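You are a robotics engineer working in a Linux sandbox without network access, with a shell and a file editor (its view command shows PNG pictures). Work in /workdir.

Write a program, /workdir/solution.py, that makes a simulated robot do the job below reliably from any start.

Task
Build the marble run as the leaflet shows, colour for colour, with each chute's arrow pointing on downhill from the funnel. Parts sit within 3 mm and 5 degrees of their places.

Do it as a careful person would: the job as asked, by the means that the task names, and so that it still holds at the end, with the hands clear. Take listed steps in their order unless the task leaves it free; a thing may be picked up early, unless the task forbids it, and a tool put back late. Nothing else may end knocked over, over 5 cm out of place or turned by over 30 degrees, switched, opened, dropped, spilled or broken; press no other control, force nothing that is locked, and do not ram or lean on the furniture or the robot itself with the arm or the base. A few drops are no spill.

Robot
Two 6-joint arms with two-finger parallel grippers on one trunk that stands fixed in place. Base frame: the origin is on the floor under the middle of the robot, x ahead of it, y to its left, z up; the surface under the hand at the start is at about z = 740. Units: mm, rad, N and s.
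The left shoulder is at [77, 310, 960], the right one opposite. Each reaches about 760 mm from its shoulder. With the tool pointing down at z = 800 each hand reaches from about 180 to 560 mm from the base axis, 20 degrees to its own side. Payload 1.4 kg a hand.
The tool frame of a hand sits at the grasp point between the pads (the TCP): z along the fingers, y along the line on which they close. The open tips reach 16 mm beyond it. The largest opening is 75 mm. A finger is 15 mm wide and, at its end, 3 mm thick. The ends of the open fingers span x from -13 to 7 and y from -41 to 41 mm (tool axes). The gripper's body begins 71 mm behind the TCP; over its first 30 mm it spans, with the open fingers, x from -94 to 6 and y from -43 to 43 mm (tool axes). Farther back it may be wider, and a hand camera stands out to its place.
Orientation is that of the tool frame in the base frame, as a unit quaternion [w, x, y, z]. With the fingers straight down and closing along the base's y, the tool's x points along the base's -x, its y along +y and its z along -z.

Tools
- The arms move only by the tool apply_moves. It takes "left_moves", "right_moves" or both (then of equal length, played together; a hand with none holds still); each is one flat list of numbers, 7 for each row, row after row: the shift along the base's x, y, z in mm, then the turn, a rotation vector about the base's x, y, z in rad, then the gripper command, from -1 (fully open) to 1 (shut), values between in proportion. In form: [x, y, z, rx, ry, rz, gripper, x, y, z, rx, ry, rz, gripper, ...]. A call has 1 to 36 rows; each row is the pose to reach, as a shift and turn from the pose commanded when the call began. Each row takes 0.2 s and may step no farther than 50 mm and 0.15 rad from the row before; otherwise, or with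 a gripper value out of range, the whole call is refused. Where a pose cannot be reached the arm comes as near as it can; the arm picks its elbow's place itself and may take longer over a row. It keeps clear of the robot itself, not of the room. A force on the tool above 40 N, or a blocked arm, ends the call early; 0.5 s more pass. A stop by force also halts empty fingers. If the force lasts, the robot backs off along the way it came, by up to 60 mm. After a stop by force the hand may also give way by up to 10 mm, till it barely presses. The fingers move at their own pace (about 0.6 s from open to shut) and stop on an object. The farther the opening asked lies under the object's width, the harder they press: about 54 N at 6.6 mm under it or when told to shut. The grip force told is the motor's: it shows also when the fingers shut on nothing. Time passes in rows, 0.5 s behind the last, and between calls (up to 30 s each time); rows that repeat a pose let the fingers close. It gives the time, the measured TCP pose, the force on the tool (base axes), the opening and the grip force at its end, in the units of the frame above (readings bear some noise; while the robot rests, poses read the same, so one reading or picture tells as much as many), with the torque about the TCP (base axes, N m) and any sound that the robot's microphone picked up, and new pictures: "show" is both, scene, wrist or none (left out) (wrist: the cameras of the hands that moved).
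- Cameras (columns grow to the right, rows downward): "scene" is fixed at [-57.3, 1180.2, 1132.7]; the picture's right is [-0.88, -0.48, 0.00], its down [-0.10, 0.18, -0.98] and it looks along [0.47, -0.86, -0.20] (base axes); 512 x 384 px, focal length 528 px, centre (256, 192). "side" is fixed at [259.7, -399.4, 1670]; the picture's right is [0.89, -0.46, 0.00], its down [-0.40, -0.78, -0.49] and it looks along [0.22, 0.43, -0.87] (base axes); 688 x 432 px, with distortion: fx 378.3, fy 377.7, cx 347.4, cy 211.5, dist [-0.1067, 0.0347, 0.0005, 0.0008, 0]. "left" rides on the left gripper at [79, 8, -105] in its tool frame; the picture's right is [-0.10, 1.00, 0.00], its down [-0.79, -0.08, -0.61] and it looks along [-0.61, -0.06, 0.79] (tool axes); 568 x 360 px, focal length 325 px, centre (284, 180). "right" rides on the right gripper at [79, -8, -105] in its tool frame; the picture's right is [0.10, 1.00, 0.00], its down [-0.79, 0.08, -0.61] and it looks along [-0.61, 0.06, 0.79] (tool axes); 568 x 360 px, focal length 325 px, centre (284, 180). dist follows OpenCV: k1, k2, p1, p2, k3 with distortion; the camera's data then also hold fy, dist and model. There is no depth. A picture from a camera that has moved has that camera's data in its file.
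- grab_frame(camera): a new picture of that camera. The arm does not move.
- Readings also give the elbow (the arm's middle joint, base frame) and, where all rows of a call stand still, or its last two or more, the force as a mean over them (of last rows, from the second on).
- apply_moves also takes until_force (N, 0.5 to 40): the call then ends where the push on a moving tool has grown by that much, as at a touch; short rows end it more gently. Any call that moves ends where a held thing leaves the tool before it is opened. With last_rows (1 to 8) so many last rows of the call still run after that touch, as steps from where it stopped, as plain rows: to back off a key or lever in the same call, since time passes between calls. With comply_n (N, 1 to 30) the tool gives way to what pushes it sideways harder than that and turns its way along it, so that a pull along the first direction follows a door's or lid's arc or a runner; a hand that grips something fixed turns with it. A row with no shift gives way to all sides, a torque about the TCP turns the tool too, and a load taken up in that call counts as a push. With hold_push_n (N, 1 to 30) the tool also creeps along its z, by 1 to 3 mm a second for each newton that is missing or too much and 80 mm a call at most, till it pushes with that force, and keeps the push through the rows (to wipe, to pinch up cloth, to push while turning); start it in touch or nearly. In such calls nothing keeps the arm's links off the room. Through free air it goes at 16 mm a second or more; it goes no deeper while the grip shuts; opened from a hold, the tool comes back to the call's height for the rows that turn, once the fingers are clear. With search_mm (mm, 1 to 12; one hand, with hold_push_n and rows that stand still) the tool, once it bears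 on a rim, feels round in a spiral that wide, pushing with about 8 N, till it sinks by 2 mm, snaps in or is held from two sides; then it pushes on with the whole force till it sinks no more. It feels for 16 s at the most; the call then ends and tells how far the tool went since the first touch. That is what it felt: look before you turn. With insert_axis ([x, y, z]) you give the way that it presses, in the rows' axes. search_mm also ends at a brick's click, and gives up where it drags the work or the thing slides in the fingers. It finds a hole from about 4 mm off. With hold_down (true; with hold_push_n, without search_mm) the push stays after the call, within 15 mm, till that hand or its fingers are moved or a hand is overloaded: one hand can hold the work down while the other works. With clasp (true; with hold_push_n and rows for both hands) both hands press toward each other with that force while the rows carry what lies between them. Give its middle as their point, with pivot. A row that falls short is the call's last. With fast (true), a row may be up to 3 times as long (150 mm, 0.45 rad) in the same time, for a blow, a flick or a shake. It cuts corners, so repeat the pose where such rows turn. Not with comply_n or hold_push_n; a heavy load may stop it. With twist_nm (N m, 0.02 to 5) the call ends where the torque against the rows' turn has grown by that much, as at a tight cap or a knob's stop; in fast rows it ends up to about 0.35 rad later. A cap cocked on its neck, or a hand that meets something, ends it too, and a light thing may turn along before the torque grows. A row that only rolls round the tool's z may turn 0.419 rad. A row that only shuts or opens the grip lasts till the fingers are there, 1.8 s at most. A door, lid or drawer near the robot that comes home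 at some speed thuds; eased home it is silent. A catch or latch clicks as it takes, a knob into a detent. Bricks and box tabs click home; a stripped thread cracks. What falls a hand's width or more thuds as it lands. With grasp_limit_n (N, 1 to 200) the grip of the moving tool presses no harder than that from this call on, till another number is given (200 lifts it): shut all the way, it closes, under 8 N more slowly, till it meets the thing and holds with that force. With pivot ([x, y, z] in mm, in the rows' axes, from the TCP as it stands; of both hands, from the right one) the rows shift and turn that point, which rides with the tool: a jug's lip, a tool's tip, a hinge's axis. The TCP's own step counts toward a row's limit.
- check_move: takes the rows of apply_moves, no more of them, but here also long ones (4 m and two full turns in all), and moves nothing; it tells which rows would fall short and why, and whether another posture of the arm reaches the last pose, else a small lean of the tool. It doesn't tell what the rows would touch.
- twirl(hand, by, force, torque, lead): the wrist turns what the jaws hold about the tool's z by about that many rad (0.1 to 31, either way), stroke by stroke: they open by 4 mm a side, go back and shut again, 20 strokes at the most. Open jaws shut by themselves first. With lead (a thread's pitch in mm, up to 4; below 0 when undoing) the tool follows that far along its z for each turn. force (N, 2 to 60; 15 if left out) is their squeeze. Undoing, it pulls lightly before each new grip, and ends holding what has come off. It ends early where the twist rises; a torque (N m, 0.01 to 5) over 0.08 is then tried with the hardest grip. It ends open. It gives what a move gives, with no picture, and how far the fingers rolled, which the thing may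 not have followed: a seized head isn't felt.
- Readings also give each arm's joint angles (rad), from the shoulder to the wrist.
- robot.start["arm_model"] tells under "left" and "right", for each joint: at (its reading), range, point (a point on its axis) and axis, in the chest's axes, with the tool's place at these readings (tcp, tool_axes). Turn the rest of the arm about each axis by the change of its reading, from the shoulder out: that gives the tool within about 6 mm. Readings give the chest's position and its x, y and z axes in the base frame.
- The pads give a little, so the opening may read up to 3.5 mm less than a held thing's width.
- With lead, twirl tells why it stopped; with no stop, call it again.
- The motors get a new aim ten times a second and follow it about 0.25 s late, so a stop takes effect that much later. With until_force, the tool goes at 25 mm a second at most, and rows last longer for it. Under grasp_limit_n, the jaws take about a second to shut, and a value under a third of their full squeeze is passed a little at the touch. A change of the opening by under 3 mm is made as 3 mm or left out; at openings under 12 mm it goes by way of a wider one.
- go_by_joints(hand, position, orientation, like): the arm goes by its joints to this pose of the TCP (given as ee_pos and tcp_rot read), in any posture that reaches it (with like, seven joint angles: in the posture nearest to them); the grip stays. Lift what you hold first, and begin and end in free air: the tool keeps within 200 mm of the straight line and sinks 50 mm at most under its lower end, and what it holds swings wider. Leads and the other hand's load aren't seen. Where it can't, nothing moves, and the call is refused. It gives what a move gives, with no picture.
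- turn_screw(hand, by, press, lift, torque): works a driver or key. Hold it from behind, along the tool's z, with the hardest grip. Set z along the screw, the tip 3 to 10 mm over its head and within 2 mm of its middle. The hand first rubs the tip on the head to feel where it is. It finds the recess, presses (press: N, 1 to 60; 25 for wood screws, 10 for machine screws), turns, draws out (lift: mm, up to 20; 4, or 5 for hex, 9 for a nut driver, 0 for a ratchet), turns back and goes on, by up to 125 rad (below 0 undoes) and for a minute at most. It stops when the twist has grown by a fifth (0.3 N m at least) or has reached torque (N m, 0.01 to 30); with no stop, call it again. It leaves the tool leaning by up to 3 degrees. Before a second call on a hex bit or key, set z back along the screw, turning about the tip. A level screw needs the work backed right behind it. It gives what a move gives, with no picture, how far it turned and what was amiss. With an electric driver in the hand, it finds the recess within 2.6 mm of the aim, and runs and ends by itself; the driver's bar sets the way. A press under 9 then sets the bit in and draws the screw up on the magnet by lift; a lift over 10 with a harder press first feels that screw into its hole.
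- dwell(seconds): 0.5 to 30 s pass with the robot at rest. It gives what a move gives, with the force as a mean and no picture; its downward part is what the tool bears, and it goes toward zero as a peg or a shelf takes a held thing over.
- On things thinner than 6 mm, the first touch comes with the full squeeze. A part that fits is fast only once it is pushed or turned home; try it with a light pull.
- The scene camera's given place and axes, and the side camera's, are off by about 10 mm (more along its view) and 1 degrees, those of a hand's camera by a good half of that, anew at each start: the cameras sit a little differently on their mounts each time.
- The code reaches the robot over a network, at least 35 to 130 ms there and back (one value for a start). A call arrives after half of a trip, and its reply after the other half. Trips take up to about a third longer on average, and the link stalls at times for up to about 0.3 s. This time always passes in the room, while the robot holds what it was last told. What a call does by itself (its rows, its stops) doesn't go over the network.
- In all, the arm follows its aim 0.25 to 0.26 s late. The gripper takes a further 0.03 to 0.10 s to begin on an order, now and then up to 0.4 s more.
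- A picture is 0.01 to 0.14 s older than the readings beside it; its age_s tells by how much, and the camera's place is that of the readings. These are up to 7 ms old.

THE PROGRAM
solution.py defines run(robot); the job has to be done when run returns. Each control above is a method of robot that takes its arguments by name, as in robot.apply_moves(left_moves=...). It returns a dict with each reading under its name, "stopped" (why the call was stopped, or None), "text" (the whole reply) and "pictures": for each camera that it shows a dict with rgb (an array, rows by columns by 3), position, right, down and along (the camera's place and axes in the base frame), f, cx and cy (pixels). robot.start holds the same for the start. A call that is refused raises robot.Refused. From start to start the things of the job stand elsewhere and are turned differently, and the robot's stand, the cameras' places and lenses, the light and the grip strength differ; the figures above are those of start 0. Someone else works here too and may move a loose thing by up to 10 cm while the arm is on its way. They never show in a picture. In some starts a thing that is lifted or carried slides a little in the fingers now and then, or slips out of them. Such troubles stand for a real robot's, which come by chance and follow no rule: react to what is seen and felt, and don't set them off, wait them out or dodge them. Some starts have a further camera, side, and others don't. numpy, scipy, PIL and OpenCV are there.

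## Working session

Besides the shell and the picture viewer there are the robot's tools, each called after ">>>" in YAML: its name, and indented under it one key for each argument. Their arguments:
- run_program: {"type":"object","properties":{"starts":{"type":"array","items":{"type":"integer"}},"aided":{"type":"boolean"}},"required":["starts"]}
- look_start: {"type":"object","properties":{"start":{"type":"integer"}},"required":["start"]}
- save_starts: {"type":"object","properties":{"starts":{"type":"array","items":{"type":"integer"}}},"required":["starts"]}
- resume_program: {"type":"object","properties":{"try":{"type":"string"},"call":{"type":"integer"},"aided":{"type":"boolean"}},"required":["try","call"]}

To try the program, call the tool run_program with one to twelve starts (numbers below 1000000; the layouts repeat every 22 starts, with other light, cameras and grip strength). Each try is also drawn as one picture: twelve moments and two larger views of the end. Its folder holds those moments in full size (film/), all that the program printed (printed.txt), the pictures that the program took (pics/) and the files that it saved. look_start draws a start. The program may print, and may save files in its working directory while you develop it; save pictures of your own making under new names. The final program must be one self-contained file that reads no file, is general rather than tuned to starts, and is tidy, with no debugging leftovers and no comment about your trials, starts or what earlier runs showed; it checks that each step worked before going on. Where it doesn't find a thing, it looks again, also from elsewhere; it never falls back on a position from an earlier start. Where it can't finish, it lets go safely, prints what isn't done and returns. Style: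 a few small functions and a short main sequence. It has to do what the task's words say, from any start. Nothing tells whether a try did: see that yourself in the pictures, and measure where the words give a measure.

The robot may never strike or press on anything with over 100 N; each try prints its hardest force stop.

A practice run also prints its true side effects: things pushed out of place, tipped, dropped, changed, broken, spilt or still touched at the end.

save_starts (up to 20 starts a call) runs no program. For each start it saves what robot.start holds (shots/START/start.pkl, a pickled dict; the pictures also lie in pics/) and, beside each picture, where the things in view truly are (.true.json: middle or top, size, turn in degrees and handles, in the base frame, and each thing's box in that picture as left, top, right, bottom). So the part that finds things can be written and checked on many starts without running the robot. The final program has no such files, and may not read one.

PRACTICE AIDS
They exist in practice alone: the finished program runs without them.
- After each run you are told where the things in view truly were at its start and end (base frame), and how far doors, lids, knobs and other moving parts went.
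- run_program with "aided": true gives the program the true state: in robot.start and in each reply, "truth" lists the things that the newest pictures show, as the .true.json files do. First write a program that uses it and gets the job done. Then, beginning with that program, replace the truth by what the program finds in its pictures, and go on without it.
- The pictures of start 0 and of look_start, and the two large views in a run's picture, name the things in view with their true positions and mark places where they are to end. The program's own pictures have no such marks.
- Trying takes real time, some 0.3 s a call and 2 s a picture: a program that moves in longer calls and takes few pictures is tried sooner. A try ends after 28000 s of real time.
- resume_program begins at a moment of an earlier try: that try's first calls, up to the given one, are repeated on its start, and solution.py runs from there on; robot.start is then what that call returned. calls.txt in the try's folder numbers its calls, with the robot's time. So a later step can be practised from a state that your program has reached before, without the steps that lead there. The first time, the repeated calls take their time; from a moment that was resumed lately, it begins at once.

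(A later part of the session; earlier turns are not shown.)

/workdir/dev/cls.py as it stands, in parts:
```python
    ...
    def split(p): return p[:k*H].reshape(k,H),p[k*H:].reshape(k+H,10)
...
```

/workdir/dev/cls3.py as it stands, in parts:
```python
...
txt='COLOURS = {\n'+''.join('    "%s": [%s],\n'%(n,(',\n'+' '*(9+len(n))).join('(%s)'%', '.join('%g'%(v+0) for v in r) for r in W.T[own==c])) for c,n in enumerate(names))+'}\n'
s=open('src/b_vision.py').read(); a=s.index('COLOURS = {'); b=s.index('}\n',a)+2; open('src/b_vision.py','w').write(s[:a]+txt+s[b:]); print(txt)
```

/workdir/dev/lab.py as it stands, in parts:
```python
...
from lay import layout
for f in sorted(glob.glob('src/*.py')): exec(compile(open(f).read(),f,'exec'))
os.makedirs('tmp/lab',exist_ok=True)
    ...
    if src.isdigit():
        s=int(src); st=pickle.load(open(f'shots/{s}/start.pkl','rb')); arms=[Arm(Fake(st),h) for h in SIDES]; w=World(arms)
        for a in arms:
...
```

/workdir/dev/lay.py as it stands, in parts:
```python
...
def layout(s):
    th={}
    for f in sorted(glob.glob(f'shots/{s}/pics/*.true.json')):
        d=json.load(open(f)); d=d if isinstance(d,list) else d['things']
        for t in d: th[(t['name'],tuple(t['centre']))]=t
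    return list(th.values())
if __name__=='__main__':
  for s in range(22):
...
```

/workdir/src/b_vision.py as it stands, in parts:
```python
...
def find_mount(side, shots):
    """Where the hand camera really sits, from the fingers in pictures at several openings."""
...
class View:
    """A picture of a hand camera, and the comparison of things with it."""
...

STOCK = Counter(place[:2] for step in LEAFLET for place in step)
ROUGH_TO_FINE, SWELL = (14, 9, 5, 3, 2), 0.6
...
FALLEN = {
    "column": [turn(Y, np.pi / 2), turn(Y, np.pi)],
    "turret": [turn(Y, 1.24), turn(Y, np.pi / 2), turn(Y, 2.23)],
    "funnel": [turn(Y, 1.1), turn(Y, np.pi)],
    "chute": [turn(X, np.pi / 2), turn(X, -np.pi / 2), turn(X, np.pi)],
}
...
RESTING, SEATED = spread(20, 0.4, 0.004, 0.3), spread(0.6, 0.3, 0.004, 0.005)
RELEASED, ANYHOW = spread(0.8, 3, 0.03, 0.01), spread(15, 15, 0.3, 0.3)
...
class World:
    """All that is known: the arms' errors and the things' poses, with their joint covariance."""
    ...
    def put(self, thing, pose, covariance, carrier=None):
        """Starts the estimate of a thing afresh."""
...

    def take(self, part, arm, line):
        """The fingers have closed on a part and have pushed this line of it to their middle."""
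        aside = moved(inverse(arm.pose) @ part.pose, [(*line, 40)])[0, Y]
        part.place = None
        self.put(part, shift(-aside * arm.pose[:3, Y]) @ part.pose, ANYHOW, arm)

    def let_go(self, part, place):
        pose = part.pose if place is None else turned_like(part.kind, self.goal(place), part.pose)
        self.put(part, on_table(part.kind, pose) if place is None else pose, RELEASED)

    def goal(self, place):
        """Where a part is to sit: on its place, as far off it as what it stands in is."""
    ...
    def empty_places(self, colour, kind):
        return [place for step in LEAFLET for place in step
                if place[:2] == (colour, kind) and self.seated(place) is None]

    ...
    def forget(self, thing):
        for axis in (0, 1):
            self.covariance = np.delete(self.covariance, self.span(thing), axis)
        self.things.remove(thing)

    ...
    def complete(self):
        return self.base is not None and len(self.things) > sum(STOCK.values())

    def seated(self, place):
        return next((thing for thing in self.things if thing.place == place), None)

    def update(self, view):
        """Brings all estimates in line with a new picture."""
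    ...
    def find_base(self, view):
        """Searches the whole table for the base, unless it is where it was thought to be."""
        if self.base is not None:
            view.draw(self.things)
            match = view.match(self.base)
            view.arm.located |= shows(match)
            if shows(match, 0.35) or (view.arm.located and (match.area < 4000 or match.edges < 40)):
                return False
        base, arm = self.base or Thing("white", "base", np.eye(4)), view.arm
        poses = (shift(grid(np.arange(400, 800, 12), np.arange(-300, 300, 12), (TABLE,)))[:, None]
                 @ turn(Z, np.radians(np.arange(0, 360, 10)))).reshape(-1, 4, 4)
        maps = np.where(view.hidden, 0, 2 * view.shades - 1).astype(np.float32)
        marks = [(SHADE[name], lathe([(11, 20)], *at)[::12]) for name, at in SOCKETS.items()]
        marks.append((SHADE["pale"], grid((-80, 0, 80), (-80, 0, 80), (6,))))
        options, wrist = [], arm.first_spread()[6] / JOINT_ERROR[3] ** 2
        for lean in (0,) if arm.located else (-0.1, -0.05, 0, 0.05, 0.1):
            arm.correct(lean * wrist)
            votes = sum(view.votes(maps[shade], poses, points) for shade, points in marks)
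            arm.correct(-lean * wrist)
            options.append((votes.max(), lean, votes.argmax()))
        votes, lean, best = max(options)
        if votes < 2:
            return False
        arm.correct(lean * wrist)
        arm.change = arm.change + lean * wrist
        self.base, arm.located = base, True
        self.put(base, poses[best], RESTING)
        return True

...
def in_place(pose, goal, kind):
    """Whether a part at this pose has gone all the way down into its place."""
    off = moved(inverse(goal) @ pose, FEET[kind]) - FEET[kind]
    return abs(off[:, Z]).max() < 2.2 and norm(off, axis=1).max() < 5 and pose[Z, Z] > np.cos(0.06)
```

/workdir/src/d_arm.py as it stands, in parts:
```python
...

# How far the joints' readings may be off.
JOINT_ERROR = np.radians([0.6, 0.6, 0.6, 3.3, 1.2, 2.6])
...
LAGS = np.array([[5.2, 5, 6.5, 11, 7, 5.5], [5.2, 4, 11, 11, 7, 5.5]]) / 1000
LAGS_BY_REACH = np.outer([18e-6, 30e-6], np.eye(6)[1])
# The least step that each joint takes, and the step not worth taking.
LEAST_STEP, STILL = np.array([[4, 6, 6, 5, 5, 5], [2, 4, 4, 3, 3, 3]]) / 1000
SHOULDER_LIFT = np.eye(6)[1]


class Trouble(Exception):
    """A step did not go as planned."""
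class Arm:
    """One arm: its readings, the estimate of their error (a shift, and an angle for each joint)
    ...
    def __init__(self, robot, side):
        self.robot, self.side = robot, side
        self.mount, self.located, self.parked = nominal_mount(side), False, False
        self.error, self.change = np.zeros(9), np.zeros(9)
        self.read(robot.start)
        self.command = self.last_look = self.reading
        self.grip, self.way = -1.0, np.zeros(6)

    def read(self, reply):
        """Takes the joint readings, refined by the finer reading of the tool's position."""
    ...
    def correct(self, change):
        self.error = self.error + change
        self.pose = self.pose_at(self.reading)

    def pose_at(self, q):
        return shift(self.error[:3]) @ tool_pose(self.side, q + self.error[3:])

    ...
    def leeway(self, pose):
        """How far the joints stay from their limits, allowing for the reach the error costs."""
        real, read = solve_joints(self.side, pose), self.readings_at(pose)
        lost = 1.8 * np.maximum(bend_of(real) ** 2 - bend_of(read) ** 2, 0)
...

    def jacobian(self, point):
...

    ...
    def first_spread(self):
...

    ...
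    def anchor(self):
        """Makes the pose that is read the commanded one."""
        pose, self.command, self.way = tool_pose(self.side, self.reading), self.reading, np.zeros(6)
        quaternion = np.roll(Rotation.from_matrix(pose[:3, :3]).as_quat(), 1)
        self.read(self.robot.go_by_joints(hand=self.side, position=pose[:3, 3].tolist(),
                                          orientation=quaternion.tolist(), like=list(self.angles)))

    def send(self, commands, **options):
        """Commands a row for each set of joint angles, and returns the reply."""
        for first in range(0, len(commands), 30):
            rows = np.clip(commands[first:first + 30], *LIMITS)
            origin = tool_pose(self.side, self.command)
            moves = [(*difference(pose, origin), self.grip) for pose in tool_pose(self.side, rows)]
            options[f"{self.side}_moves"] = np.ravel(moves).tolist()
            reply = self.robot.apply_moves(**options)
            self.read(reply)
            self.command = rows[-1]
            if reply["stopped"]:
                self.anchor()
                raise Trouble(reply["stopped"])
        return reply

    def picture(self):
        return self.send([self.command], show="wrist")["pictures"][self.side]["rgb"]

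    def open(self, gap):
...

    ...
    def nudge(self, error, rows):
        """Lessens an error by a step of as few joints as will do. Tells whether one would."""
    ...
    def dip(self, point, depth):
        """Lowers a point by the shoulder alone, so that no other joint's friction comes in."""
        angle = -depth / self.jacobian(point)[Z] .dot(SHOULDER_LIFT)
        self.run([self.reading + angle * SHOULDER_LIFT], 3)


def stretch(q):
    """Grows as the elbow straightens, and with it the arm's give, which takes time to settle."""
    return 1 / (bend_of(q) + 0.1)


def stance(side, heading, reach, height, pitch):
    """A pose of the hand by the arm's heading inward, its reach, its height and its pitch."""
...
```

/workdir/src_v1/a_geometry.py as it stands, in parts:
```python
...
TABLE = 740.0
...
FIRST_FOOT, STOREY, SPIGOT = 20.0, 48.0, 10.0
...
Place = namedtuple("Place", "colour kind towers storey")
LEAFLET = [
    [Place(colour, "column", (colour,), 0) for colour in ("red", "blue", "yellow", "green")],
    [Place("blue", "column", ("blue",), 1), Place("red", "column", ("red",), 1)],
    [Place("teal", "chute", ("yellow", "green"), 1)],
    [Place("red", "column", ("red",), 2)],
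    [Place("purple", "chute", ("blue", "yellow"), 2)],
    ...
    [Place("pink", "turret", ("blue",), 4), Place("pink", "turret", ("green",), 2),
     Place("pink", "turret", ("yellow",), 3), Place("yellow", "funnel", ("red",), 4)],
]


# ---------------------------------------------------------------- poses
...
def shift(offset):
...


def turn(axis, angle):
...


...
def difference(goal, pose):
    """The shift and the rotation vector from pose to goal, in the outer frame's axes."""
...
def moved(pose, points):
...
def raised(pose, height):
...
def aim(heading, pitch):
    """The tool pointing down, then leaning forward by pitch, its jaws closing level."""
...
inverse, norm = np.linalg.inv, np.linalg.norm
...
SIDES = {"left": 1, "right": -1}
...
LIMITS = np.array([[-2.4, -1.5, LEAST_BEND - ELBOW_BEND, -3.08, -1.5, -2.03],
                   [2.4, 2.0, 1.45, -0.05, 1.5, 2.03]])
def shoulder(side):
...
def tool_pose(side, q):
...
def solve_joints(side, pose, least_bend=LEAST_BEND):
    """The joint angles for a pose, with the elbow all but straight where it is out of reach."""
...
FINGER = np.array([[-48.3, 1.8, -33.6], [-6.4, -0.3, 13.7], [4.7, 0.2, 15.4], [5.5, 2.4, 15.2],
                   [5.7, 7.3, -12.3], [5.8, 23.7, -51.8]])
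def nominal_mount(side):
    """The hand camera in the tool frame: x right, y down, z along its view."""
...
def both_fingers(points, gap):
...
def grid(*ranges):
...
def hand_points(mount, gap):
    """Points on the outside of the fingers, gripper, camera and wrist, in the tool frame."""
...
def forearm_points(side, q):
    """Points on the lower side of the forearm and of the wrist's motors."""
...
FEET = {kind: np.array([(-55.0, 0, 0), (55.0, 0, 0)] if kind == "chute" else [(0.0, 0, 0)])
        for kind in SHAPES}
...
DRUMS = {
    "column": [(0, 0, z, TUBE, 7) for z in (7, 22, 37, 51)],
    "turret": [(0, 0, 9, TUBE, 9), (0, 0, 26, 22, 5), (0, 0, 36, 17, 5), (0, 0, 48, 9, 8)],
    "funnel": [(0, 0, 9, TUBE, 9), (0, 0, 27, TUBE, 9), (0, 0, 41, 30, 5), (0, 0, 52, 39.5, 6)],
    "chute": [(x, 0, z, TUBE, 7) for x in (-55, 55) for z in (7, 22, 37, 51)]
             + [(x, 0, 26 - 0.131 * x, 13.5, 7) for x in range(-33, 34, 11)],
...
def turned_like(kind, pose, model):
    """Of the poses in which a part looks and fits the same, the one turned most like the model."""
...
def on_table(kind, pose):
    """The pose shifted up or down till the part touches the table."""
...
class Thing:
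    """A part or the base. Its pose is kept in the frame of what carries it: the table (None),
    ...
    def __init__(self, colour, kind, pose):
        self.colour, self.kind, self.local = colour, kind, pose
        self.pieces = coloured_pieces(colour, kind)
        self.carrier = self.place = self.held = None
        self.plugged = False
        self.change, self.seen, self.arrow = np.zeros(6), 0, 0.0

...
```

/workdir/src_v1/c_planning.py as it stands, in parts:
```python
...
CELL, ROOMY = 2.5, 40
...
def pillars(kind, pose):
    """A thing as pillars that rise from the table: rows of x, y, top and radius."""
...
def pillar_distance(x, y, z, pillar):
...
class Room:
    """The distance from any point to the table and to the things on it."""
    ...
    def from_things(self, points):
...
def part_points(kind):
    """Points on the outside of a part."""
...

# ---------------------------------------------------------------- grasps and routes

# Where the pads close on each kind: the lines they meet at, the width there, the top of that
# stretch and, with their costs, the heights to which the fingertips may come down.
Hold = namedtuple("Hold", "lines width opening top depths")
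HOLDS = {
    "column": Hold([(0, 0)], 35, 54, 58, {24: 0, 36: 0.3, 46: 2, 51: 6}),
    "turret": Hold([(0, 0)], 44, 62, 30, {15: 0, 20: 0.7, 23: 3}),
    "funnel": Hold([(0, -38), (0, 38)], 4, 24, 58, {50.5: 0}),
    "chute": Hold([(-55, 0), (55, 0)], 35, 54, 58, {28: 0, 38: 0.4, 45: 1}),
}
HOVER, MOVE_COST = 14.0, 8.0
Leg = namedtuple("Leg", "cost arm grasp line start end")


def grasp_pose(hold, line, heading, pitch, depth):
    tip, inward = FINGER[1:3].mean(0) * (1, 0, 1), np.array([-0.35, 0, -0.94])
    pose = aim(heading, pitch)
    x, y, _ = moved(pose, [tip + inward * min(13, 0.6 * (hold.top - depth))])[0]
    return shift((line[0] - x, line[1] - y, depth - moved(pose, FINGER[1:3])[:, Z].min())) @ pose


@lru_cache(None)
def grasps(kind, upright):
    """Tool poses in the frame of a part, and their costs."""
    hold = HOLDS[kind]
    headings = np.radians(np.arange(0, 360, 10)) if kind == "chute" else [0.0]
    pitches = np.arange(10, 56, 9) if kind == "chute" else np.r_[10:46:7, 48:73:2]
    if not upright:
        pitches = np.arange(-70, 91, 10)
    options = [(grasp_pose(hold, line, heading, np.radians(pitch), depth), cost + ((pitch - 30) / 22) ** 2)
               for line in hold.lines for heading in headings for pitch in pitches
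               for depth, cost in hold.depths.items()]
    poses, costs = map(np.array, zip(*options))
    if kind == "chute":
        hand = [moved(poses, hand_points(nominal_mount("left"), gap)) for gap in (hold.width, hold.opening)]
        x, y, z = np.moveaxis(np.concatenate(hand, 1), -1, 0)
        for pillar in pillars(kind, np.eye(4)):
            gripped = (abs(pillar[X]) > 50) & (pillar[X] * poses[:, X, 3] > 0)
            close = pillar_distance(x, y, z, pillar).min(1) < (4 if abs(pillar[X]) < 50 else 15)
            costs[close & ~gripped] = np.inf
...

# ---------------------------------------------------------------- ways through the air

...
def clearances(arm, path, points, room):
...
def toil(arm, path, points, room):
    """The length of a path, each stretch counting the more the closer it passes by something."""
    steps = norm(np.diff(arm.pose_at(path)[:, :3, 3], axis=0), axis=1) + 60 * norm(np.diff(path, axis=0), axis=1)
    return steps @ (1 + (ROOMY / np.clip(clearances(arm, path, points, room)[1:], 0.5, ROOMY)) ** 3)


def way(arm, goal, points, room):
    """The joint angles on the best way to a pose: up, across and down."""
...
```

```bash
cd /workdir && python - <<'E'
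s=open('src/d_arm.py').read()
a=s.index("    def send(self"); b=s.index("    def picture(")
s=s[:a]+'''    def send(self, commands, **options):
        """Commands a row for each set of joint angles, and returns the reply."""
        commands = short_steps(self.side, np.vstack([self.command, np.clip(commands, *LIMITS)]))
        for rows in np.split(commands, range(34, len(commands), 34)):
            origin = tool_pose(self.side, self.command)
            moves = [(*difference(pose, origin), self.grip) for pose in tool_pose(self.side, rows)]
            options[f"{self.side}_moves"] = np.ravel(moves).tolist()
            reply = self.robot.apply_moves(**options)
            self.read(reply)
            self.command = rows[-1]
            if reply["stopped"]:
                self.anchor()
                raise Trouble(reply["stopped"])
        return reply

'''+s[b:]
s=s.replace('''def stretch(q):''','''def short_steps(side, path):
    """The joint angles after the first, with more between them where a row would be too long."""
    poses = tool_pose(side, path)
    steps = np.array([difference(*pair) for pair in zip(poses[1:], poses)])
    counts = np.maximum(norm(steps[:, :3], axis=1) / 46, norm(steps[:, 3:], axis=1) / 0.135)
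    return np.vstack([np.linspace(first, last, int(count) + 2)[1:]
                      for first, last, count in zip(path, path[1:], counts)])


def stretch(q):''')
s=s.replace("self.grip, self.way = -1.0, np.zeros(6)","self.grip = -1.0")
s=s.replace("pose, self.command, self.way = tool_pose(self.side, self.reading), self.reading, np.zeros(6)","pose, self.command = tool_pose(self.side, self.reading), self.reading")
s=s.replace("self.jacobian(point)[Z] .dot(SHOULDER_LIFT)","self.jacobian(point)[Z, SHOULDER]").replace("angle * SHOULDER_LIFT","angle * np.eye(6)[SHOULDER]").replace("SHOULDER_LIFT = np.eye(6)[1]\n","")
s=s.replace("# How far the joints' readings may be off.","SHOULDER, WRIST = 1, 3\n# How far the joints' readings may be off.").replace("np.eye(6)[1])","np.eye(6)[SHOULDER])")
open('src/d_arm.py','w').write(s)

s=open('src/c_planning.py').read()
a=s.index("# ---------------------------------------------------------------- grasps and routes"); b=s.index("# ---------------------------------------------------------------- ways through")
s=s[:a]+'''# ---------------------------------------------------------------- grasps and routes

# Where the pads close on each kind: the lines they meet at, the width there, the opening to come
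# with, the top of that stretch and, with their costs, the heights the fingertips may come down to.
Hold = namedtuple("Hold", "lines width opening top depths")
HOLDS = {
    "column": Hold([(0, 0)], 35, 54, 58, {24: 0, 36: 0.3, 46: 2, 51: 6}),
    "turret": Hold([(0, 0)], 44, 62, 30, {15: 0, 20: 0.7, 23: 3}),
    "funnel": Hold([(0, -38), (0, 38)], 4, 24, 58, {50.5: 0}),
    "chute": Hold([(-55, 0), (55, 0)], 35, 54, 58, {28: 0, 38: 0.4, 45: 1}),
}
# The heights on its axis at which a part that has fallen over is taken.
WAISTS = {"column": (26, 42), "turret": (26,), "funnel": (19,), "chute": (49,)}
HOVER, MOVE_COST, HOPELESS = 14.0, 8.0, 300.0
TIP, INWARD = FINGER[1:3].mean(0) * (1, 0, 1), np.array([-0.35, 0, -0.94])

# Ways to hold a part: the tool's poses in the part's frame, their costs and the hold they share.
Grasps = namedtuple("Grasps", "tools costs hold")
Leg = namedtuple("Leg", "cost part arm grasp hold start end place")


def upright(pose):
    return pose[Z, Z] > 0.95


def grasp_from_above(hold, line, turning, depth):
    x, y, _ = moved(turning, [TIP + INWARD * min(13, 0.6 * (hold.top - depth))])[0]
    return shift((line[X] - x, line[Y] - y, depth - moved(turning, FINGER[1:3])[:, Z].min())) @ turning


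@lru_cache(None)
def grasps(kind, standing):
    hold = HOLDS[kind] if standing or kind != "funnel" else HOLDS["column"]
    headings = np.radians(np.arange(0, 360, 10)) if kind == "chute" else [0.0]
    if standing:
        pitches = np.arange(10, 56, 9) if kind == "chute" else np.r_[10:46:7, 48:73:2]
        options = [(grasp_from_above(hold, line, aim(heading, np.radians(pitch)), depth),
                    cost + ((pitch - 30) / 22) ** 2)
                   for line, heading, pitch in product(hold.lines, headings, pitches)
                   for depth, cost in hold.depths.items()]
    else:
        options = [(shift((*line, waist)) @ aim(heading, pitch) @ shift(-TIP - 8 * INWARD), 0.0)
                   for line, heading, waist in product(hold.lines, headings[::3], WAISTS[kind])
                   for pitch in np.radians(np.arange(-170, 181, 10))]
    tools, costs = map(np.array, zip(*options))
    free = clear_of_itself(kind, hold, tools)
    return Grasps(tools[free], costs[free], hold)


def clear_of_itself(kind, hold, tools):
    """Whether the hand touches the part nowhere but where it grips it."""
    mount, free = nominal_mount("left"), np.ones(len(tools), bool)
    hand = np.vstack([hand_points(mount, gap) for gap in (hold.width, hold.opening)])
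    x, y, z = np.moveaxis(moved(tools, hand), -1, 0)
    for centre_x, _, centre_z, radius, half in DRUMS[kind]:
        gripped = centre_x * tools[:, X, 3] >= 1500 if kind == "chute" else radius < 23 or hold.width < 5
        distance = pillar_distance(x, y, abs(z - centre_z), (centre_x, 0, half, radius)).min(1)
        free &= gripped | (distance >= (15 if abs(centre_x) > 50 else 4))
    return free


def tool_costs(arm, tools, opening, room, caution=1):
    """The cost of working with the tool in each of these poses; infinite where it can't."""
    margin = np.minimum(arm.leeway(tools), arm.leeway(raised(tools, HOVER)))
    usable = margin > 0.04 * caution
    costs, tools = np.full(margin.shape, np.inf), tools[usable]
    q, hand = solve_joints(arm.side, tools), moved(tools, hand_points(arm.mount, opening))
    clearance = np.min([room.from_things(hand), 1.3 * (hand[..., Z].min(-1) - TABLE),
                        room.clearance(forearm_points(arm.side, q)) - 10], 0)
    crowding = np.where(clearance >= 3 * caution, (12 / np.maximum(clearance, 1.0)) ** 2, np.inf)
    sight = moved(tools, np.linspace(arm.mount[:3, 3], (0, 0, 0), 10)[1:7])
    costs[usable] = (crowding + 6 * (room.from_things(sight) < 4) + (0.22 / margin[usable]) ** 1.5
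                     + (q[:, 4] / 0.6) ** 2 + (q[:, 5] / 1.5) ** 2)
    return costs


class Stop:
    """A pose of a part, with the cost of each arm's holding it there by each grasp."""

    def __init__(self, kind, pose, ways, arms, room, place=None, turns=72):
        yaws = np.zeros(1) if kind == "chute" else np.arange(turns) * 2 * np.pi / turns
        self.pose, self.poses, self.place = pose, pose @ turn(Z, yaws), place
        costs = np.array([tool_costs(arm, self.poses[:, None] @ ways.tools, ways.hold.opening, room)
                          for arm in arms])
        self.costs, self.best = costs.min(1), costs.argmin(1)


class Mover:
    """Finds the ways to carry one part among the other things."""

    def __init__(self, part, arms, things):
        self.part, self.arms = part, arms
        self.room = Room([thing for thing in things if thing is not part])
        self.ways = grasps(part.kind, upright(part.pose))
        if part.carrier in arms:
            self.arms, hold = [part.carrier], part.hold
            self.ways = Grasps(inverse(part.local)[None], np.zeros(1), hold)
        self.start = self.stop(part.pose)
        if part.carrier in arms:
            self.start.costs[:] = 0

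    def stop(self, pose, place=None, turns=72):
        stop = Stop(self.part.kind, pose, self.ways, self.arms, self.room, place, turns)
        if place and self.room.from_things(moved(pose, FEET[place.kind] + (0, 0, SPIGOT + 8))) <= 0:
            stop.costs += np.inf
        return stop

    def leg(self, start, end):
        """The cheapest way to carry the part from one stop to another in one grasp."""
        costs = start.costs + end.costs + self.ways.costs + MOVE_COST
        best = arm, grasp = np.unravel_index(np.argmin(costs), costs.shape)
        return Leg(costs[best], self.part, self.arms[arm], self.ways.tools[grasp], self.ways.hold,
                   start.poses[start.best[best]], end.poses[end.best[best]], end.place)

    def spots(self, attitude=np.eye(4), avoid=()):
        """Stops on the open table in front of the robot, clear of the points to avoid."""
        kind, stops = self.part.kind, []
        yaws = np.arange(0, 360, 360 if kind != "chute" and upright(attitude) else 30)
        for yaw in np.radians(yaws):
            poses = (shift(grid(np.arange(420, 601, 30), np.arange(-450, 451, 30), (0,)))
                     @ turn(Z, yaw) @ on_table(kind, attitude @ shift((0, 0, -29))))
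            points = moved(poses, part_points(kind))
            free = (self.room.from_things(points) >= 22) & (points[..., X].min(-1) > 385)
            for point in avoid:
                free &= norm(points[..., :2] - point[:2], axis=-1).min(-1) > 25
            chosen = poses[free][::free.sum() // (80 if len(yaws) == 1 else 16) + 1]
            stops += [self.stop(pose, None, 24) for pose in chosen]
        return stops

    def best(self, routes):
        return min(routes, key=total, default=[self.leg(self.start, self.start)._replace(cost=np.inf)])

    def aside(self, avoid=()):
        """The cheapest legs that stand the part on the open table, turning it lying if need be."""
        spots = self.spots(avoid=avoid)
        legs = self.best([self.leg(self.start, spot)] for spot in spots)
        if upright(self.part.pose) or total(legs) < 4 * MOVE_COST:
            return legs
        middles = self.spots(FALLEN[self.part.kind][0], avoid)
        return self.best([legs] + [[self.leg(self.start, middle), self.leg(middle, spot)]
                                   for middle in middles for spot in spots[::4]])

    def route(self, goal, place, perches=()):
        """The cheapest legs to a place, by way of the table or of another place if need be."""
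        if not upright(self.part.pose):
            return self.aside()
        end = self.stop(goal, place)
        legs = [self.leg(self.start, end)]
        if total(legs) < 2.6 * MOVE_COST or np.isinf([self.start.costs.min(), end.costs.min()]).any():
            return legs
        middles = self.spots() + [self.stop(*perch) for perch in perches]
        return self.best([legs] + [[self.leg(self.start, middle), self.leg(middle, end)]
                                   for middle in middles])


def total(legs):
    return min(sum(leg.cost for leg in legs), HOPELESS)


def taken_up(leg):
    """Points of the room that the hand and the part take up at both ends of a leg."""
    hand = moved(leg.grasp, hand_points(leg.arm.mount, leg.hold.opening))
    return np.vstack([moved(leg.start, hand), moved(leg.end, np.vstack([hand, part_points(leg.part.kind)]))])


class Planner:
    """Chooses the next leg."""

    def __init__(self, world):
        self.world, self.arms = world, world.arms

    def open_places(self):
        """The places still empty in the first step of the leaflet that isn't finished."""
        empty = ([place for place in step if not self.world.seated(place)] for step in LEAFLET)
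        return next((places for places in empty if places), [])

    def route(self, part, place, things):
        perches = [(self.world.goal(other), other) for other in self.open_places()
                   if other[:2] == place[:2] and other != place]
        return Mover(part, self.arms, things).route(self.world.goal(place), place, perches)

    def cost_later(self, part):
        """What it will cost to bring a part to the last place of its kind, when the run has grown."""
        world = self.world
        last = world.empty_places(part.colour, part.kind)[-1]
        before, after = PLACES[:PLACES.index(last)], PLACES[PLACES.index(last):]
        things = [world.base] + [Thing(*place[:2], world.goal(place)) for place in before]
        things += [thing for thing in world.loose()
                   if any(place[:2] == (thing.colour, thing.kind) != last[:2] for place in after)]
        return total(Mover(part, self.arms, things).route(world.goal(last), last))

    def make_way(self, part, place, cost):
        """Legs that take a loose thing out of the way of a part, if that is worth it."""
        loose = [thing for thing in self.world.loose() if thing is not part]
        ideal = self.route(part, place, [thing for thing in self.world.things if thing not in loose])
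        if total(ideal) > cost - 3 * MOVE_COST:
            return None
        needed = taken_up(ideal[0])
        blockers = sorted(loose, key=lambda thing: Room([thing]).from_things(needed))
        for thing in blockers[:3]:
            if Room([thing]).from_things(needed) < 10:
                legs = Mover(thing, self.arms, self.world.things).aside(needed[needed[:, Z] < TABLE + 80])
                if total(legs) + total(ideal) < cost:
                    return legs
        return None

    def legs_for(self, place):
        """The way to fill a place, with the part that would suffer most from being left for later."""
        step = next(step for step in LEAFLET if place in step)
        parts = [part for part in self.world.parts(*place[:2])
                 if part.place is None or part.place in step[step.index(place):]]
        options = []
        for part in parts:
            legs = self.route(part, place, self.world.things)
            cost = total(legs) + (MOVE_COST if part.place else 0)
            if cost > 4.5 * MOVE_COST and (way := self.make_way(part, place, cost)):
                legs, cost = way, total(way) + 3 * MOVE_COST
            if total(legs) < HOPELESS:
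                spare = len(parts) > 1 and len(self.world.empty_places(*place[:2])) > 1
                later = self.cost_later(part) if spare and not part.place else 2 * MOVE_COST
                options.append((cost - 0.9 * later, legs))
        return min(options, key=lambda option: option[0], default=(0, None))[1]

    def next_leg(self):
        for place in self.open_places():
            if legs := self.legs_for(place):
                return legs[0]
        raise Trouble("no part can be brought to its place")

    def way_out(self, part):
        """A leg that gets rid of a held part: to the table if it can, else to an open place."""
        mover = Mover(part, self.arms, self.world.things)
        stops = mover.spots(part.pose @ shift(-part.pose[:3, 3] @ part.pose[:3, :3]) if not upright(part.pose) else np.eye(4))
        stops += [mover.stop(self.world.goal(place), place) for place in self.open_places()
                  if place[:2] == (part.colour, part.kind)]
        legs = [mover.leg(mover.start, stop) for stop in stops]
        return min(legs, key=lambda leg: leg.cost + 30 * bool(leg.place) + norm(leg.end[:3, 3] - part.pose[:3, 3]) / 100)


'''+s[b:]
s=s.replace('''    return steps @ (1 + (ROOMY / np.clip(clearances(arm, path, points, room)[1:], 0.5, ROOMY)) ** 3)''','''    low = moved(arm.pose_at(path), points)[..., Z].min(-1) < TABLE + 72
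    close = (ROOMY / np.clip(clearances(arm, path, points, room), 0.5, ROOMY)) ** 3
    return steps @ (1 + 6 * low + close)[1:]''')
open('src/c_planning.py','w').write(s)

s=open('src/a_geometry.py').read()
s=s.replace('''     Place("pink", "turret", ("yellow",), 3), Place("yellow", "funnel", ("red",), 4)],
]
''','''     Place("pink", "turret", ("yellow",), 3), Place("yellow", "funnel", ("red",), 4)],
]
PLACES = [place for step in LEAFLET for place in step]
''')
s=s.replace("self.carrier = self.place = self.held = None","self.carrier = self.place = self.held = self.hold = None")
open('src/a_geometry.py','w').write(s)

s=open('src/b_vision.py').read()
s=s.replace("Counter(place[:2] for step in LEAFLET for place in step)","Counter(place[:2] for place in PLACES)")
s=s.replace("""        return [place for step in LEAFLET for place in step
                if place[:2] == (colour, kind) and self.seated(place) is None]""","""        return [place for place in PLACES if place[:2] == (colour, kind) and not self.seated(place)]""")
s=s.replace("arm.first_spread()[6] / JOINT_ERROR[3] ** 2","arm.first_spread()[3 + WRIST] / JOINT_ERROR[WRIST] ** 2")
a=s.index("    def take(self"); b=s.index("    def let_go(")
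s=s[:a]+'''    def take(self, part, arm, hold, grip):
        """The fingers have closed on a part and have pushed this point of it to their middle."""
        aside = moved(inverse(arm.pose) @ part.pose, [grip])[0, Y]
        part.place, part.hold = None, hold
        self.put(part, shift(-aside * arm.pose[:3, Y]) @ part.pose, ANYHOW, arm)

'''+s[b:]
s=s.replace("return abs(off[:, Z]).max() < 2.2 and norm(off, axis=1).max() < 5 and pose[Z, Z] > np.cos(0.06)","return (-6 < off[:, Z].min() and off[:, Z].max() < 2.4 and norm(off[:, :2], axis=1).max() < 5\n            and pose[Z, Z] > np.cos(0.06))")
open('src/b_vision.py','w').write(s)
E
cat > src/e_main.py <<'E'


# ---------------------------------------------------------------- building

# Poses to look from: the arm's heading inward, its reach, the height and the pitch of the hand.
OVERVIEWS = [(0.6, 400, 1010, 0.09), (0, 290, 1030, 0.09)]
FURTHER_VIEWS = [(0.3, 420, 1010, 0.3), (0.85, 330, 1030, 0), (-0.3, 380, 1000, 0.1),
                 (0.3, 300, 1000, -0.25), (0.15, 450, 980, 0.2), (0.6, 420, 1050, 0.4)]
INSPECTION, PARKING = (0.45, 400, 990, 0.55), (-0.5, 280, 1000, 0.1)
# How far beyond a hole to aim, try by try: the camera tells distance worst.
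AIMS = (-0.3, -0.3, -2, 1.5, -3.5)
ATTEMPTS = 45


def near(pose, other, distance, angle):
    change = difference(pose, other)
    return norm(change[:3]) < distance and norm(change[3:]) < angle


def tips_height(pose):
    return moved(pose, both_fingers(FINGER[1:3], 50))[:, Z].min()


def top_of(part):
    return pillars(part.kind, part.pose)[:, Z].max()


def reachable(arm, tool, height):
    """The pose tool(height), or as much lower as the arm's reach asks."""
    heights = np.r_[np.arange(height, HOVER, -2), min(height, HOVER)]
    return tool(next((h for h in heights if arm.leeway(tool(h)) > 0.06), heights[-1]))


class Builder:
    """Carries the parts to their places, looking before and after each step."""

    def __init__(self, robot):
        self.robot, self.arms = robot, [Arm(robot, side) for side in SIDES]
        self.world = World(self.arms)
        self.planner = Planner(self.world)

    def look(self, arm):
        self.world.update(View(arm, arm.picture()))

    def load(self, arm):
        return next((thing for thing in self.world.things if thing.carrier is arm), None)

    def room(self, *without):
        return Room([thing for thing in self.world.things
                     if thing.carrier not in self.arms and thing not in without])

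    def travel(self, arm, goal):
        """Takes the hand and its load to a pose through the air, the other arm out of the way."""
        for other in self.arms:
            if other is not arm and not other.parked:
                self.park(other)
        self.fly(arm, goal)

    def fly(self, arm, goal):
        points, load, room = hand_points(arm.mount, arm.gap), self.load(arm), self.room()
        if load is not None:
            points = np.vstack([points, moved(load.local, part_points(load.kind))])
        path = way(arm, goal, points, room)
        arm.run(path, np.clip(clearances(arm, path, points, room), 8, 32))

    def park(self, arm):
        self.fly(arm, stance(arm.side, *PARKING))
        arm.parked = True

    def rise(self, arm, level):
        """Lifts the fingertips above a level, or as far as the arm reaches."""
        start, height = arm.pose, level + 6 - tips_height(arm.pose)
        if height > 0:
            arm.line(reachable(arm, lambda lift: raised(start, lift), height))

    def look_from(self, arm, view):
        self.travel(arm, stance(arm.side, *view))
        if arm.grip < 1:
            arm.open(0)
        self.look(arm)

    def survey(self):
        """Finds out how each camera sits on its hand, and takes a first look at the table."""
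        for arm in self.arms:
            arm.anchor()
        for arm in self.arms:
            shots = [(arm.gap, self.robot.start["pictures"][arm.side]["rgb"])]
            arm.open(0)
            self.travel(arm, stance(arm.side, *OVERVIEWS[0]))
            rgb = arm.picture()
            arm.mount = find_mount(arm.side, shots + [(arm.gap, rgb)])
            self.world.update(View(arm, rgb))
            self.look_from(arm, OVERVIEWS[1])

    def search(self):
        """Looks from one place after another till the base and all the parts are found."""
        arms = sorted(self.arms, key=lambda arm: arm.parked)
        for views, arm in product((FURTHER_VIEWS[:2] + OVERVIEWS, FURTHER_VIEWS[2:]), arms):
            for view in views:
                if self.world.complete() and all(arm.located for arm in arms):
                    return
                self.look_from(arm, view)

    def approach(self, leg, tool, height):
        """Comes to tool(height), and looks first from where the hand has room to be off."""
        arm, points = leg.arm, hand_points(leg.arm.mount, leg.hold.opening)
        for _ in range(4):
            lift, room = 0, self.room()
            if not near(arm.pose, tool(height), 75, 0.15) or norm((arm.pose - tool(0))[:2, 3]) > 15:
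                lift = next((lift for lift in range(0, 61, 10)
                             if room.clearance(moved(tool(height + lift), points)) >= 12), 0)
            self.travel(arm, reachable(arm, tool, height + lift))
            if leg.part.carrier is not arm:
                arm.open(leg.hold.opening)
            self.look(arm)
            if tool_costs(arm, tool(0)[None], leg.hold.opening, self.room(leg.part), 0)[0] == np.inf:
                raise Trouble(f"there is no room for the hand at the {leg.part}")
            if near(arm.pose, reachable(arm, tool, height), 14, 0.15):
                return
        raise Trouble(f"the hand does not get to the {leg.part}")

    def home_in(self, arm, misses, tolerance):
        """Looks and corrects till misses(), the errors and how the joints change them, is small."""
        for _ in range(4):
            self.look(arm)
            if norm(misses()[0]) < 1.3 * tolerance:
                return
            for nudges in range(4):
                if norm(misses()[0]) < tolerance or not arm.nudge(*misses()):
                    break
            if not nudges:
                return

    def pick(self, leg):
        """Grips a part and lifts it clear."""
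        arm, part, hold, world = leg.arm, leg.part, leg.hold, self.world
        pads = moved(leg.grasp, [TIP + 8 * INWARD])[0]
        grip = (*min(hold.lines, key=lambda line: norm(line - pads[:2])), pads[Z])

        def tool(height=0.0):
            pose = turned_like(part.kind, part.pose, leg.start)
            if part not in world.things or not near(pose, leg.start, 14, 0.2):
                raise Trouble(f"the {part} is not where it was")
            return raised(pose @ leg.grasp, height)

        depth, count = top_of(part) - tips_height(tool()), len(world.things)
        depth = min(depth, 16) if part.kind == "turret" and upright(part.pose) else depth
        self.approach(leg, tool, depth + 18)
        if part.seen < world.pictures:
            arm.line(tool(depth + 6))
            self.look(arm)
        if part.seen < world.pictures:
            world.forget(part)
        if len(world.things) < count:
            raise Trouble("a part is not where it was")
        arm.line(tool(depth + 6), tool(1))
        points, weights = moved(inverse(leg.grasp), [grip]), np.array([[1, 1, 0.6]])
        self.home_in(arm, lambda: arm.misses(tool(), points, weights), 1.4)
        if not near(arm.pose, tool(), 4.5, 0.12):
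            raise Trouble(f"the hand does not get to the {part}")
        arm.open(0)
        if abs(arm.gap - hold.width) > 3.5:
            arm.open(hold.opening)
            raise Trouble(f"the fingers did not close on the {part}")
        world.take(part, arm, hold, grip)
        arm.line(raised(arm.pose, HOVER + 4))
        self.look(arm)

    def tool_for(self, leg, goal):
        """The hand's pose by the height of the held part above goal()."""
        kind, model = leg.part.kind, leg.part.local

        def tool(height):
            held = turned_like(kind, leg.part.local, model)
            return raised(turned_like(kind, goal(), leg.end), height) @ inverse(held)
        return tool

    def set_down(self, leg):
        """Stands the held part on the table."""
        tool = self.tool_for(leg, lambda: leg.end)
        self.approach(leg, tool, 22)
        for depth in (1, 4):
            leg.arm.line(tool(-depth), pace=5)
            self.look(leg.arm)
            if leg.arm.pose[Z, 3] < tool(2)[Z, 3]:
                return

    def plug_in(self, leg):
        """Lines the held part up over its place and lowers it in, aiming anew where it sticks."""
        arm, part = leg.arm, leg.part
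        tool = self.tool_for(leg, lambda: self.world.goal(leg.place))
        self.approach(leg, tool, SPIGOT + 22)
        for beyond in AIMS:
            self.enter(arm, part, tool, beyond)
            arm.line(shift(tool(-1.5)[:3, 3] - arm.pose[:3, 3]) @ arm.pose, pace=4)
            part.plugged = True
            self.look(arm)
            feet = moved(inverse(self.world.goal(leg.place)) @ part.pose, FEET[part.kind])
            if feet[:, Z].max() < 5:
                return
            part.plugged = False
            arm.line(reachable(arm, lambda lift: raised(arm.pose, lift), 16))
        raise Trouble(f"the {part} does not go down")

    def enter(self, arm, part, tool, beyond):
        """Brings the feet onto the arc on which the shoulder alone takes them into their holes."""
        feet = FEET[part.kind]
        weights = np.repeat([(1, 1, 0.7), (0.2, 0.2, 0)], len(feet), 0) / np.sqrt(len(feet))
        outward = (arm.pose[:3, 3] - shoulder(arm.side)) * (1, 1, 0)
        aimed = shift(beyond * outward / norm(outward))

        def misses():
            points = moved(part.local, np.vstack([feet, feet + (0, 0, 50)]))
            error, rows = arm.misses(aimed @ tool(SPIGOT - 0.5), points, weights)
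            arc = rows[:, SHOULDER] / norm(rows[:, SHOULDER])
            return error - arc * (arc @ error), rows - np.outer(arc, arc @ rows)

        slope = arm.jacobian(part.pose[:3, 3])[:3, SHOULDER]
        arm.line(shift(7 * slope / slope[Z]) @ aimed @ tool(SPIGOT))
        self.home_in(arm, misses, 0.75)
        arm.dip(part.pose[:3, 3], arm.pose[Z, 3] - tool(SPIGOT - 4)[Z, 3])

    def deliver(self, leg):
        """Puts the held part down at the end of a leg, looks how it stands and rises from it."""
        arm, part = leg.arm, leg.part
        if leg.place:
            self.plug_in(leg)
        else:
            self.set_down(leg)
        top = top_of(part)
        self.world.let_go(part, leg.place)
        arm.open(leg.hold.opening)
        self.look(arm)
        part.plugged = False
        self.rise(arm, top)

    def free_hands(self):
        """After trouble: puts down what a hand still holds, and lifts the hand clear."""
        for arm in self.arms:
            part = self.load(arm)
            if part is not None and arm.gap < part.hold.width / 2:
                self.world.forget(part)
            elif part is not None:
                self.deliver(self.planner.way_out(part))
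            elif not arm.parked:
                self.rise(arm, TABLE + 70)

    def inspect(self):
        """Looks at the finished run with both cameras. Tells whether all is still in place."""
        for arm in sorted(self.arms, key=lambda arm: arm.parked):
            self.look_from(arm, INSPECTION)
        return not self.planner.open_places()

    def build(self):
        troubled = False
        for _ in range(ATTEMPTS):
            try:
                if troubled:
                    self.free_hands()
                troubled = False
                self.search()
                if not self.planner.open_places() and self.inspect():
                    return
                leg = self.planner.next_leg()
                self.pick(leg)
                self.deliver(leg)
            except (Trouble, self.robot.Refused) as trouble:
                print("Trying again:", trouble)
                troubled = True


def run(robot):
    builder = Builder(robot)
    builder.survey()
    builder.build()
    for arm in builder.arms:
        builder.park(arm)
    for place in PLACES:
        if not builder.world.seated(place):
            print(f"Not done: the {place.colour} {place.kind} on the {' and '.join(place.towers)} tower")
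E
cat > dev/p1.py <<'E'
import sys,time,glob,pickle,os; sys.path.insert(0,'dev')
from lay import layout
for f in sorted(glob.glob('src/*.py')): exec(compile(open(f).read(),f,'exec'))
np.set_printoptions(precision=1,suppress=True,linewidth=200)
class Fake:
    def __init__(s,st): s.start=st
def things_of(s):
    out=[]
    for t in layout(s):
        c,k=t['name'].split()[0],t['name'].split()[-1]
        if k in DRUMS: out.append(Thing(c,k,shift((*t['centre'][:2],740))@turn(Z,np.radians(t['yaw']))))
    return out
def desc(l,room):
    o=[]
    for P in (l.start,l.end):
        T=P@l.grasp; q=solve_joints(l.arm.side,T)
        o.append('(%d,%d,%d) c%d m%.2f j%.1f,%.1f'%(*P[:3,3],room.clearance(moved(T,hand_points(l.arm.mount,l.hold.opening))),min(l.arm.leeway(raised(T,HOVER)),l.arm.leeway(T)),q[4],q[5]))
    return '%s p%d z%d %s > %s'%(l.arm.side[0],np.degrees(np.arccos(-l.grasp[2,2])),l.grasp[2,3],*o)
def builder(s,err=None):
    b=Builder(Fake(pickle.load(open(f'shots/{s}/start.pkl','rb'))))
    for t in things_of(s):
        b.world.put(t,t.pose,RESTING)
        if t.kind=='base': b.world.base=t
    if err is not None:
        for a in b.arms: C=a.first_spread(); a.correct(C[6]/C[6,6]*np.radians(err))
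    return b
def simulate(b,th):
    w=b.world; n=0; worst=0
    while b.planner.open_places() and n<30:
        n+=1
        try: l=b.planner.next_leg()
        except Trouble as e: print('  TROUBLE',e,b.planner.open_places()); break
        p,pl=l.part,l.place; worst=max(worst,l.cost)
        if l.cost>th or pl is None or p.place: print(' ',p,pl and pl[2:],int(l.cost),desc(l,b.room(p)))
        w.put(p,l.end,RESTING); p.place=pl
        if pl: w.put(p,l.end,SEATED,w.base)
    return n,worst
if __name__=='__main__':
  for s in map(int,sys.argv[1:]):
    t0=time.time(); print('== layout',s); n,worst=simulate(builder(s,eval(os.environ.get('ERR','None'))),float(os.environ.get('TH',0)))
    print('  legs',n,'time %.1f'%(time.time()-t0),flush=True)
E
export OPENBLAS_NUM_THREADS=1; (TH=20 python dev/p1.py $(seq 0 10) > tmp/o1 2>&1 & TH=20 python dev/p1.py $(seq 11 21) > tmp/o2 2>&1; wait; cat tmp/o1 tmp/o2)
```

```text
== layout 0
  teal chute None 9 r p27 z43 (619,-158,740) c23 m0.40 j-0.3,-0.7 > (510,-420,740) c27 m0.97 j0.3,0.6
  legs 15 time 6.8
== layout 1
  teal chute None 9 r p27 z53 (628,-184,740) c37 m0.64 j-0.2,-0.4 > (450,-30,740) c37 m1.10 j0.2,0.4
  legs 15 time 6.2
== layout 2
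  legs 14 time 4.5
== layout 3
  teal chute None 9 r p27 z43 (600,-210,740) c27 m0.73 j-0.3,-0.7 > (510,-390,740) c27 m1.02 j0.3,0.6
  legs 15 time 7.4
== layout 4
  teal chute None 10 r p27 z43 (618,-225,740) c27 m0.57 j-0.4,-0.8 > (540,-300,740) c27 m0.72 j0.4,0.9
  legs 15 time 5.3
== layout 5
  teal chute None 9 r p27 z43 (609,-198,740) c24 m0.62 j-0.4,-0.8 > (510,-450,740) c27 m0.87 j0.3,0.7
  legs 15 time 6.3
== layout 6
  teal chute None 9 r p27 z43 (619,-173,740) c24 m0.45 j-0.3,-0.6 > (510,-450,740) c27 m0.87 j0.3,0.7
  red column None 11 r p58 z48 (749,-110,740) c20 m0.20 j-0.0,-0.0 > (480,-60,740) c20 m0.76 j0.0,0.0
  legs 16 time 13.1
== layout 7
  teal chute None 9 r p27 z43 (614,-225,740) c27 m0.62 j-0.3,-0.7 > (510,-450,740) c27 m0.87 j0.3,0.7
  legs 15 time 7.0
== layout 8
  teal chute None 8 r p27 z43 (617,-174,740) c25 m0.81 j0.1,0.2 > (510,-450,740) c27 m1.10 j-0.1,-0.1
  red column (('red',), 0) 22 r p68 z61 (750,-21,740) c6 m0.21 j0.1,0.0 > (644,79,760) c11 m0.79 j-0.2,-0.1
  teal chute None 10 r p18 z44 (510,-450,740) c27 m0.62 j0.3,0.9 > (480,-300,740) c27 m0.74 j-0.3,-1.3
  legs 16 time 14.2
== layout 9
  teal chute None 10 r p27 z43 (616,-198,740) c27 m0.55 j-0.3,-0.7 > (510,-390,740) c27 m0.72 j0.4,1.1
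  red column None 10 r p54 z36 (716,-87,740) c17 m0.35 j0.3,0.2 > (450,90,740) c19 m1.05 j-0.0,-0.0
  pink turret (('blue',), 4) 12 r p62 z26 (582,120,856) c14 m0.82 j0.0,0.0 > (679,0,952) c15 m0.31 j-0.0,-0.0
  legs 17 time 17.3
== layout 10
  teal chute None 10 r p27 z43 (619,-171,740) c17 m0.44 j-0.3,-0.7 > (480,-360,740) c27 m0.87 j0.4,1.0
  legs 15 time 7.2
== layout 11
  teal chute None 10 r p27 z53 (625,-149,740) c37 m0.50 j-0.2,-0.5 > (480,-450,740) c37 m0.73 j0.4,1.1
  legs 15 time 6.4
== layout 12
  teal chute None 10 r p27 z53 (625,-150,740) c33 m0.52 j-0.3,-0.6 > (510,-330,740) c37 m0.90 j0.4,0.8
  legs 15 time 6.2
== layout 13
  teal chute None 10 r p27 z53 (585,-261,740) c26 m0.82 j-0.3,-0.7 > (480,120,740) c37 m0.72 j0.4,0.8
  legs 15 time 6.2
== layout 14
  teal chute None 11 r p27 z43 (633,-198,740) c27 m0.31 j-0.4,-0.8 > (450,-90,740) c27 m0.54 j0.5,1.4
  legs 15 time 7.1
== layout 15
  legs 14 time 4.5
== layout 16
  teal chute None 9 r p27 z43 (617,-172,740) c27 m0.74 j0.2,0.3 > (510,-360,740) c27 m1.07 j-0.4,-0.9
  legs 15 time 6.4
== layout 17
  teal chute None 9 r p27 z43 (604,-185,740) c20 m0.65 j-0.3,-0.7 > (510,-450,740) c27 m0.87 j0.3,0.7
  legs 15 time 6.9
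== layout 18
  teal chute None 9 r p27 z43 (608,-175,740) c27 m0.58 j-0.3,-0.7 > (480,-450,740) c27 m0.99 j0.3,0.7
  legs 15 time 6.7
== layout 19
  teal chute None 10 r p27 z43 (616,-149,740) c27 m0.32 j-0.4,-1.1 > (510,-330,740) c27 m0.83 j0.4,0.9
  legs 15 time 6.9
== layout 20
  teal chute None 10 r p27 z53 (630,-151,740) c37 m0.44 j-0.2,-0.4 > (480,-420,740) c37 m0.80 j0.4,1.0
  legs 15 time 6.8
== layout 21
  teal chute None 9 r p27 z43 (607,-254,740) c27 m0.70 j-0.2,-0.5 > (450,-450,740) c27 m1.06 j0.3,0.7
  legs 15 time 6.8
```

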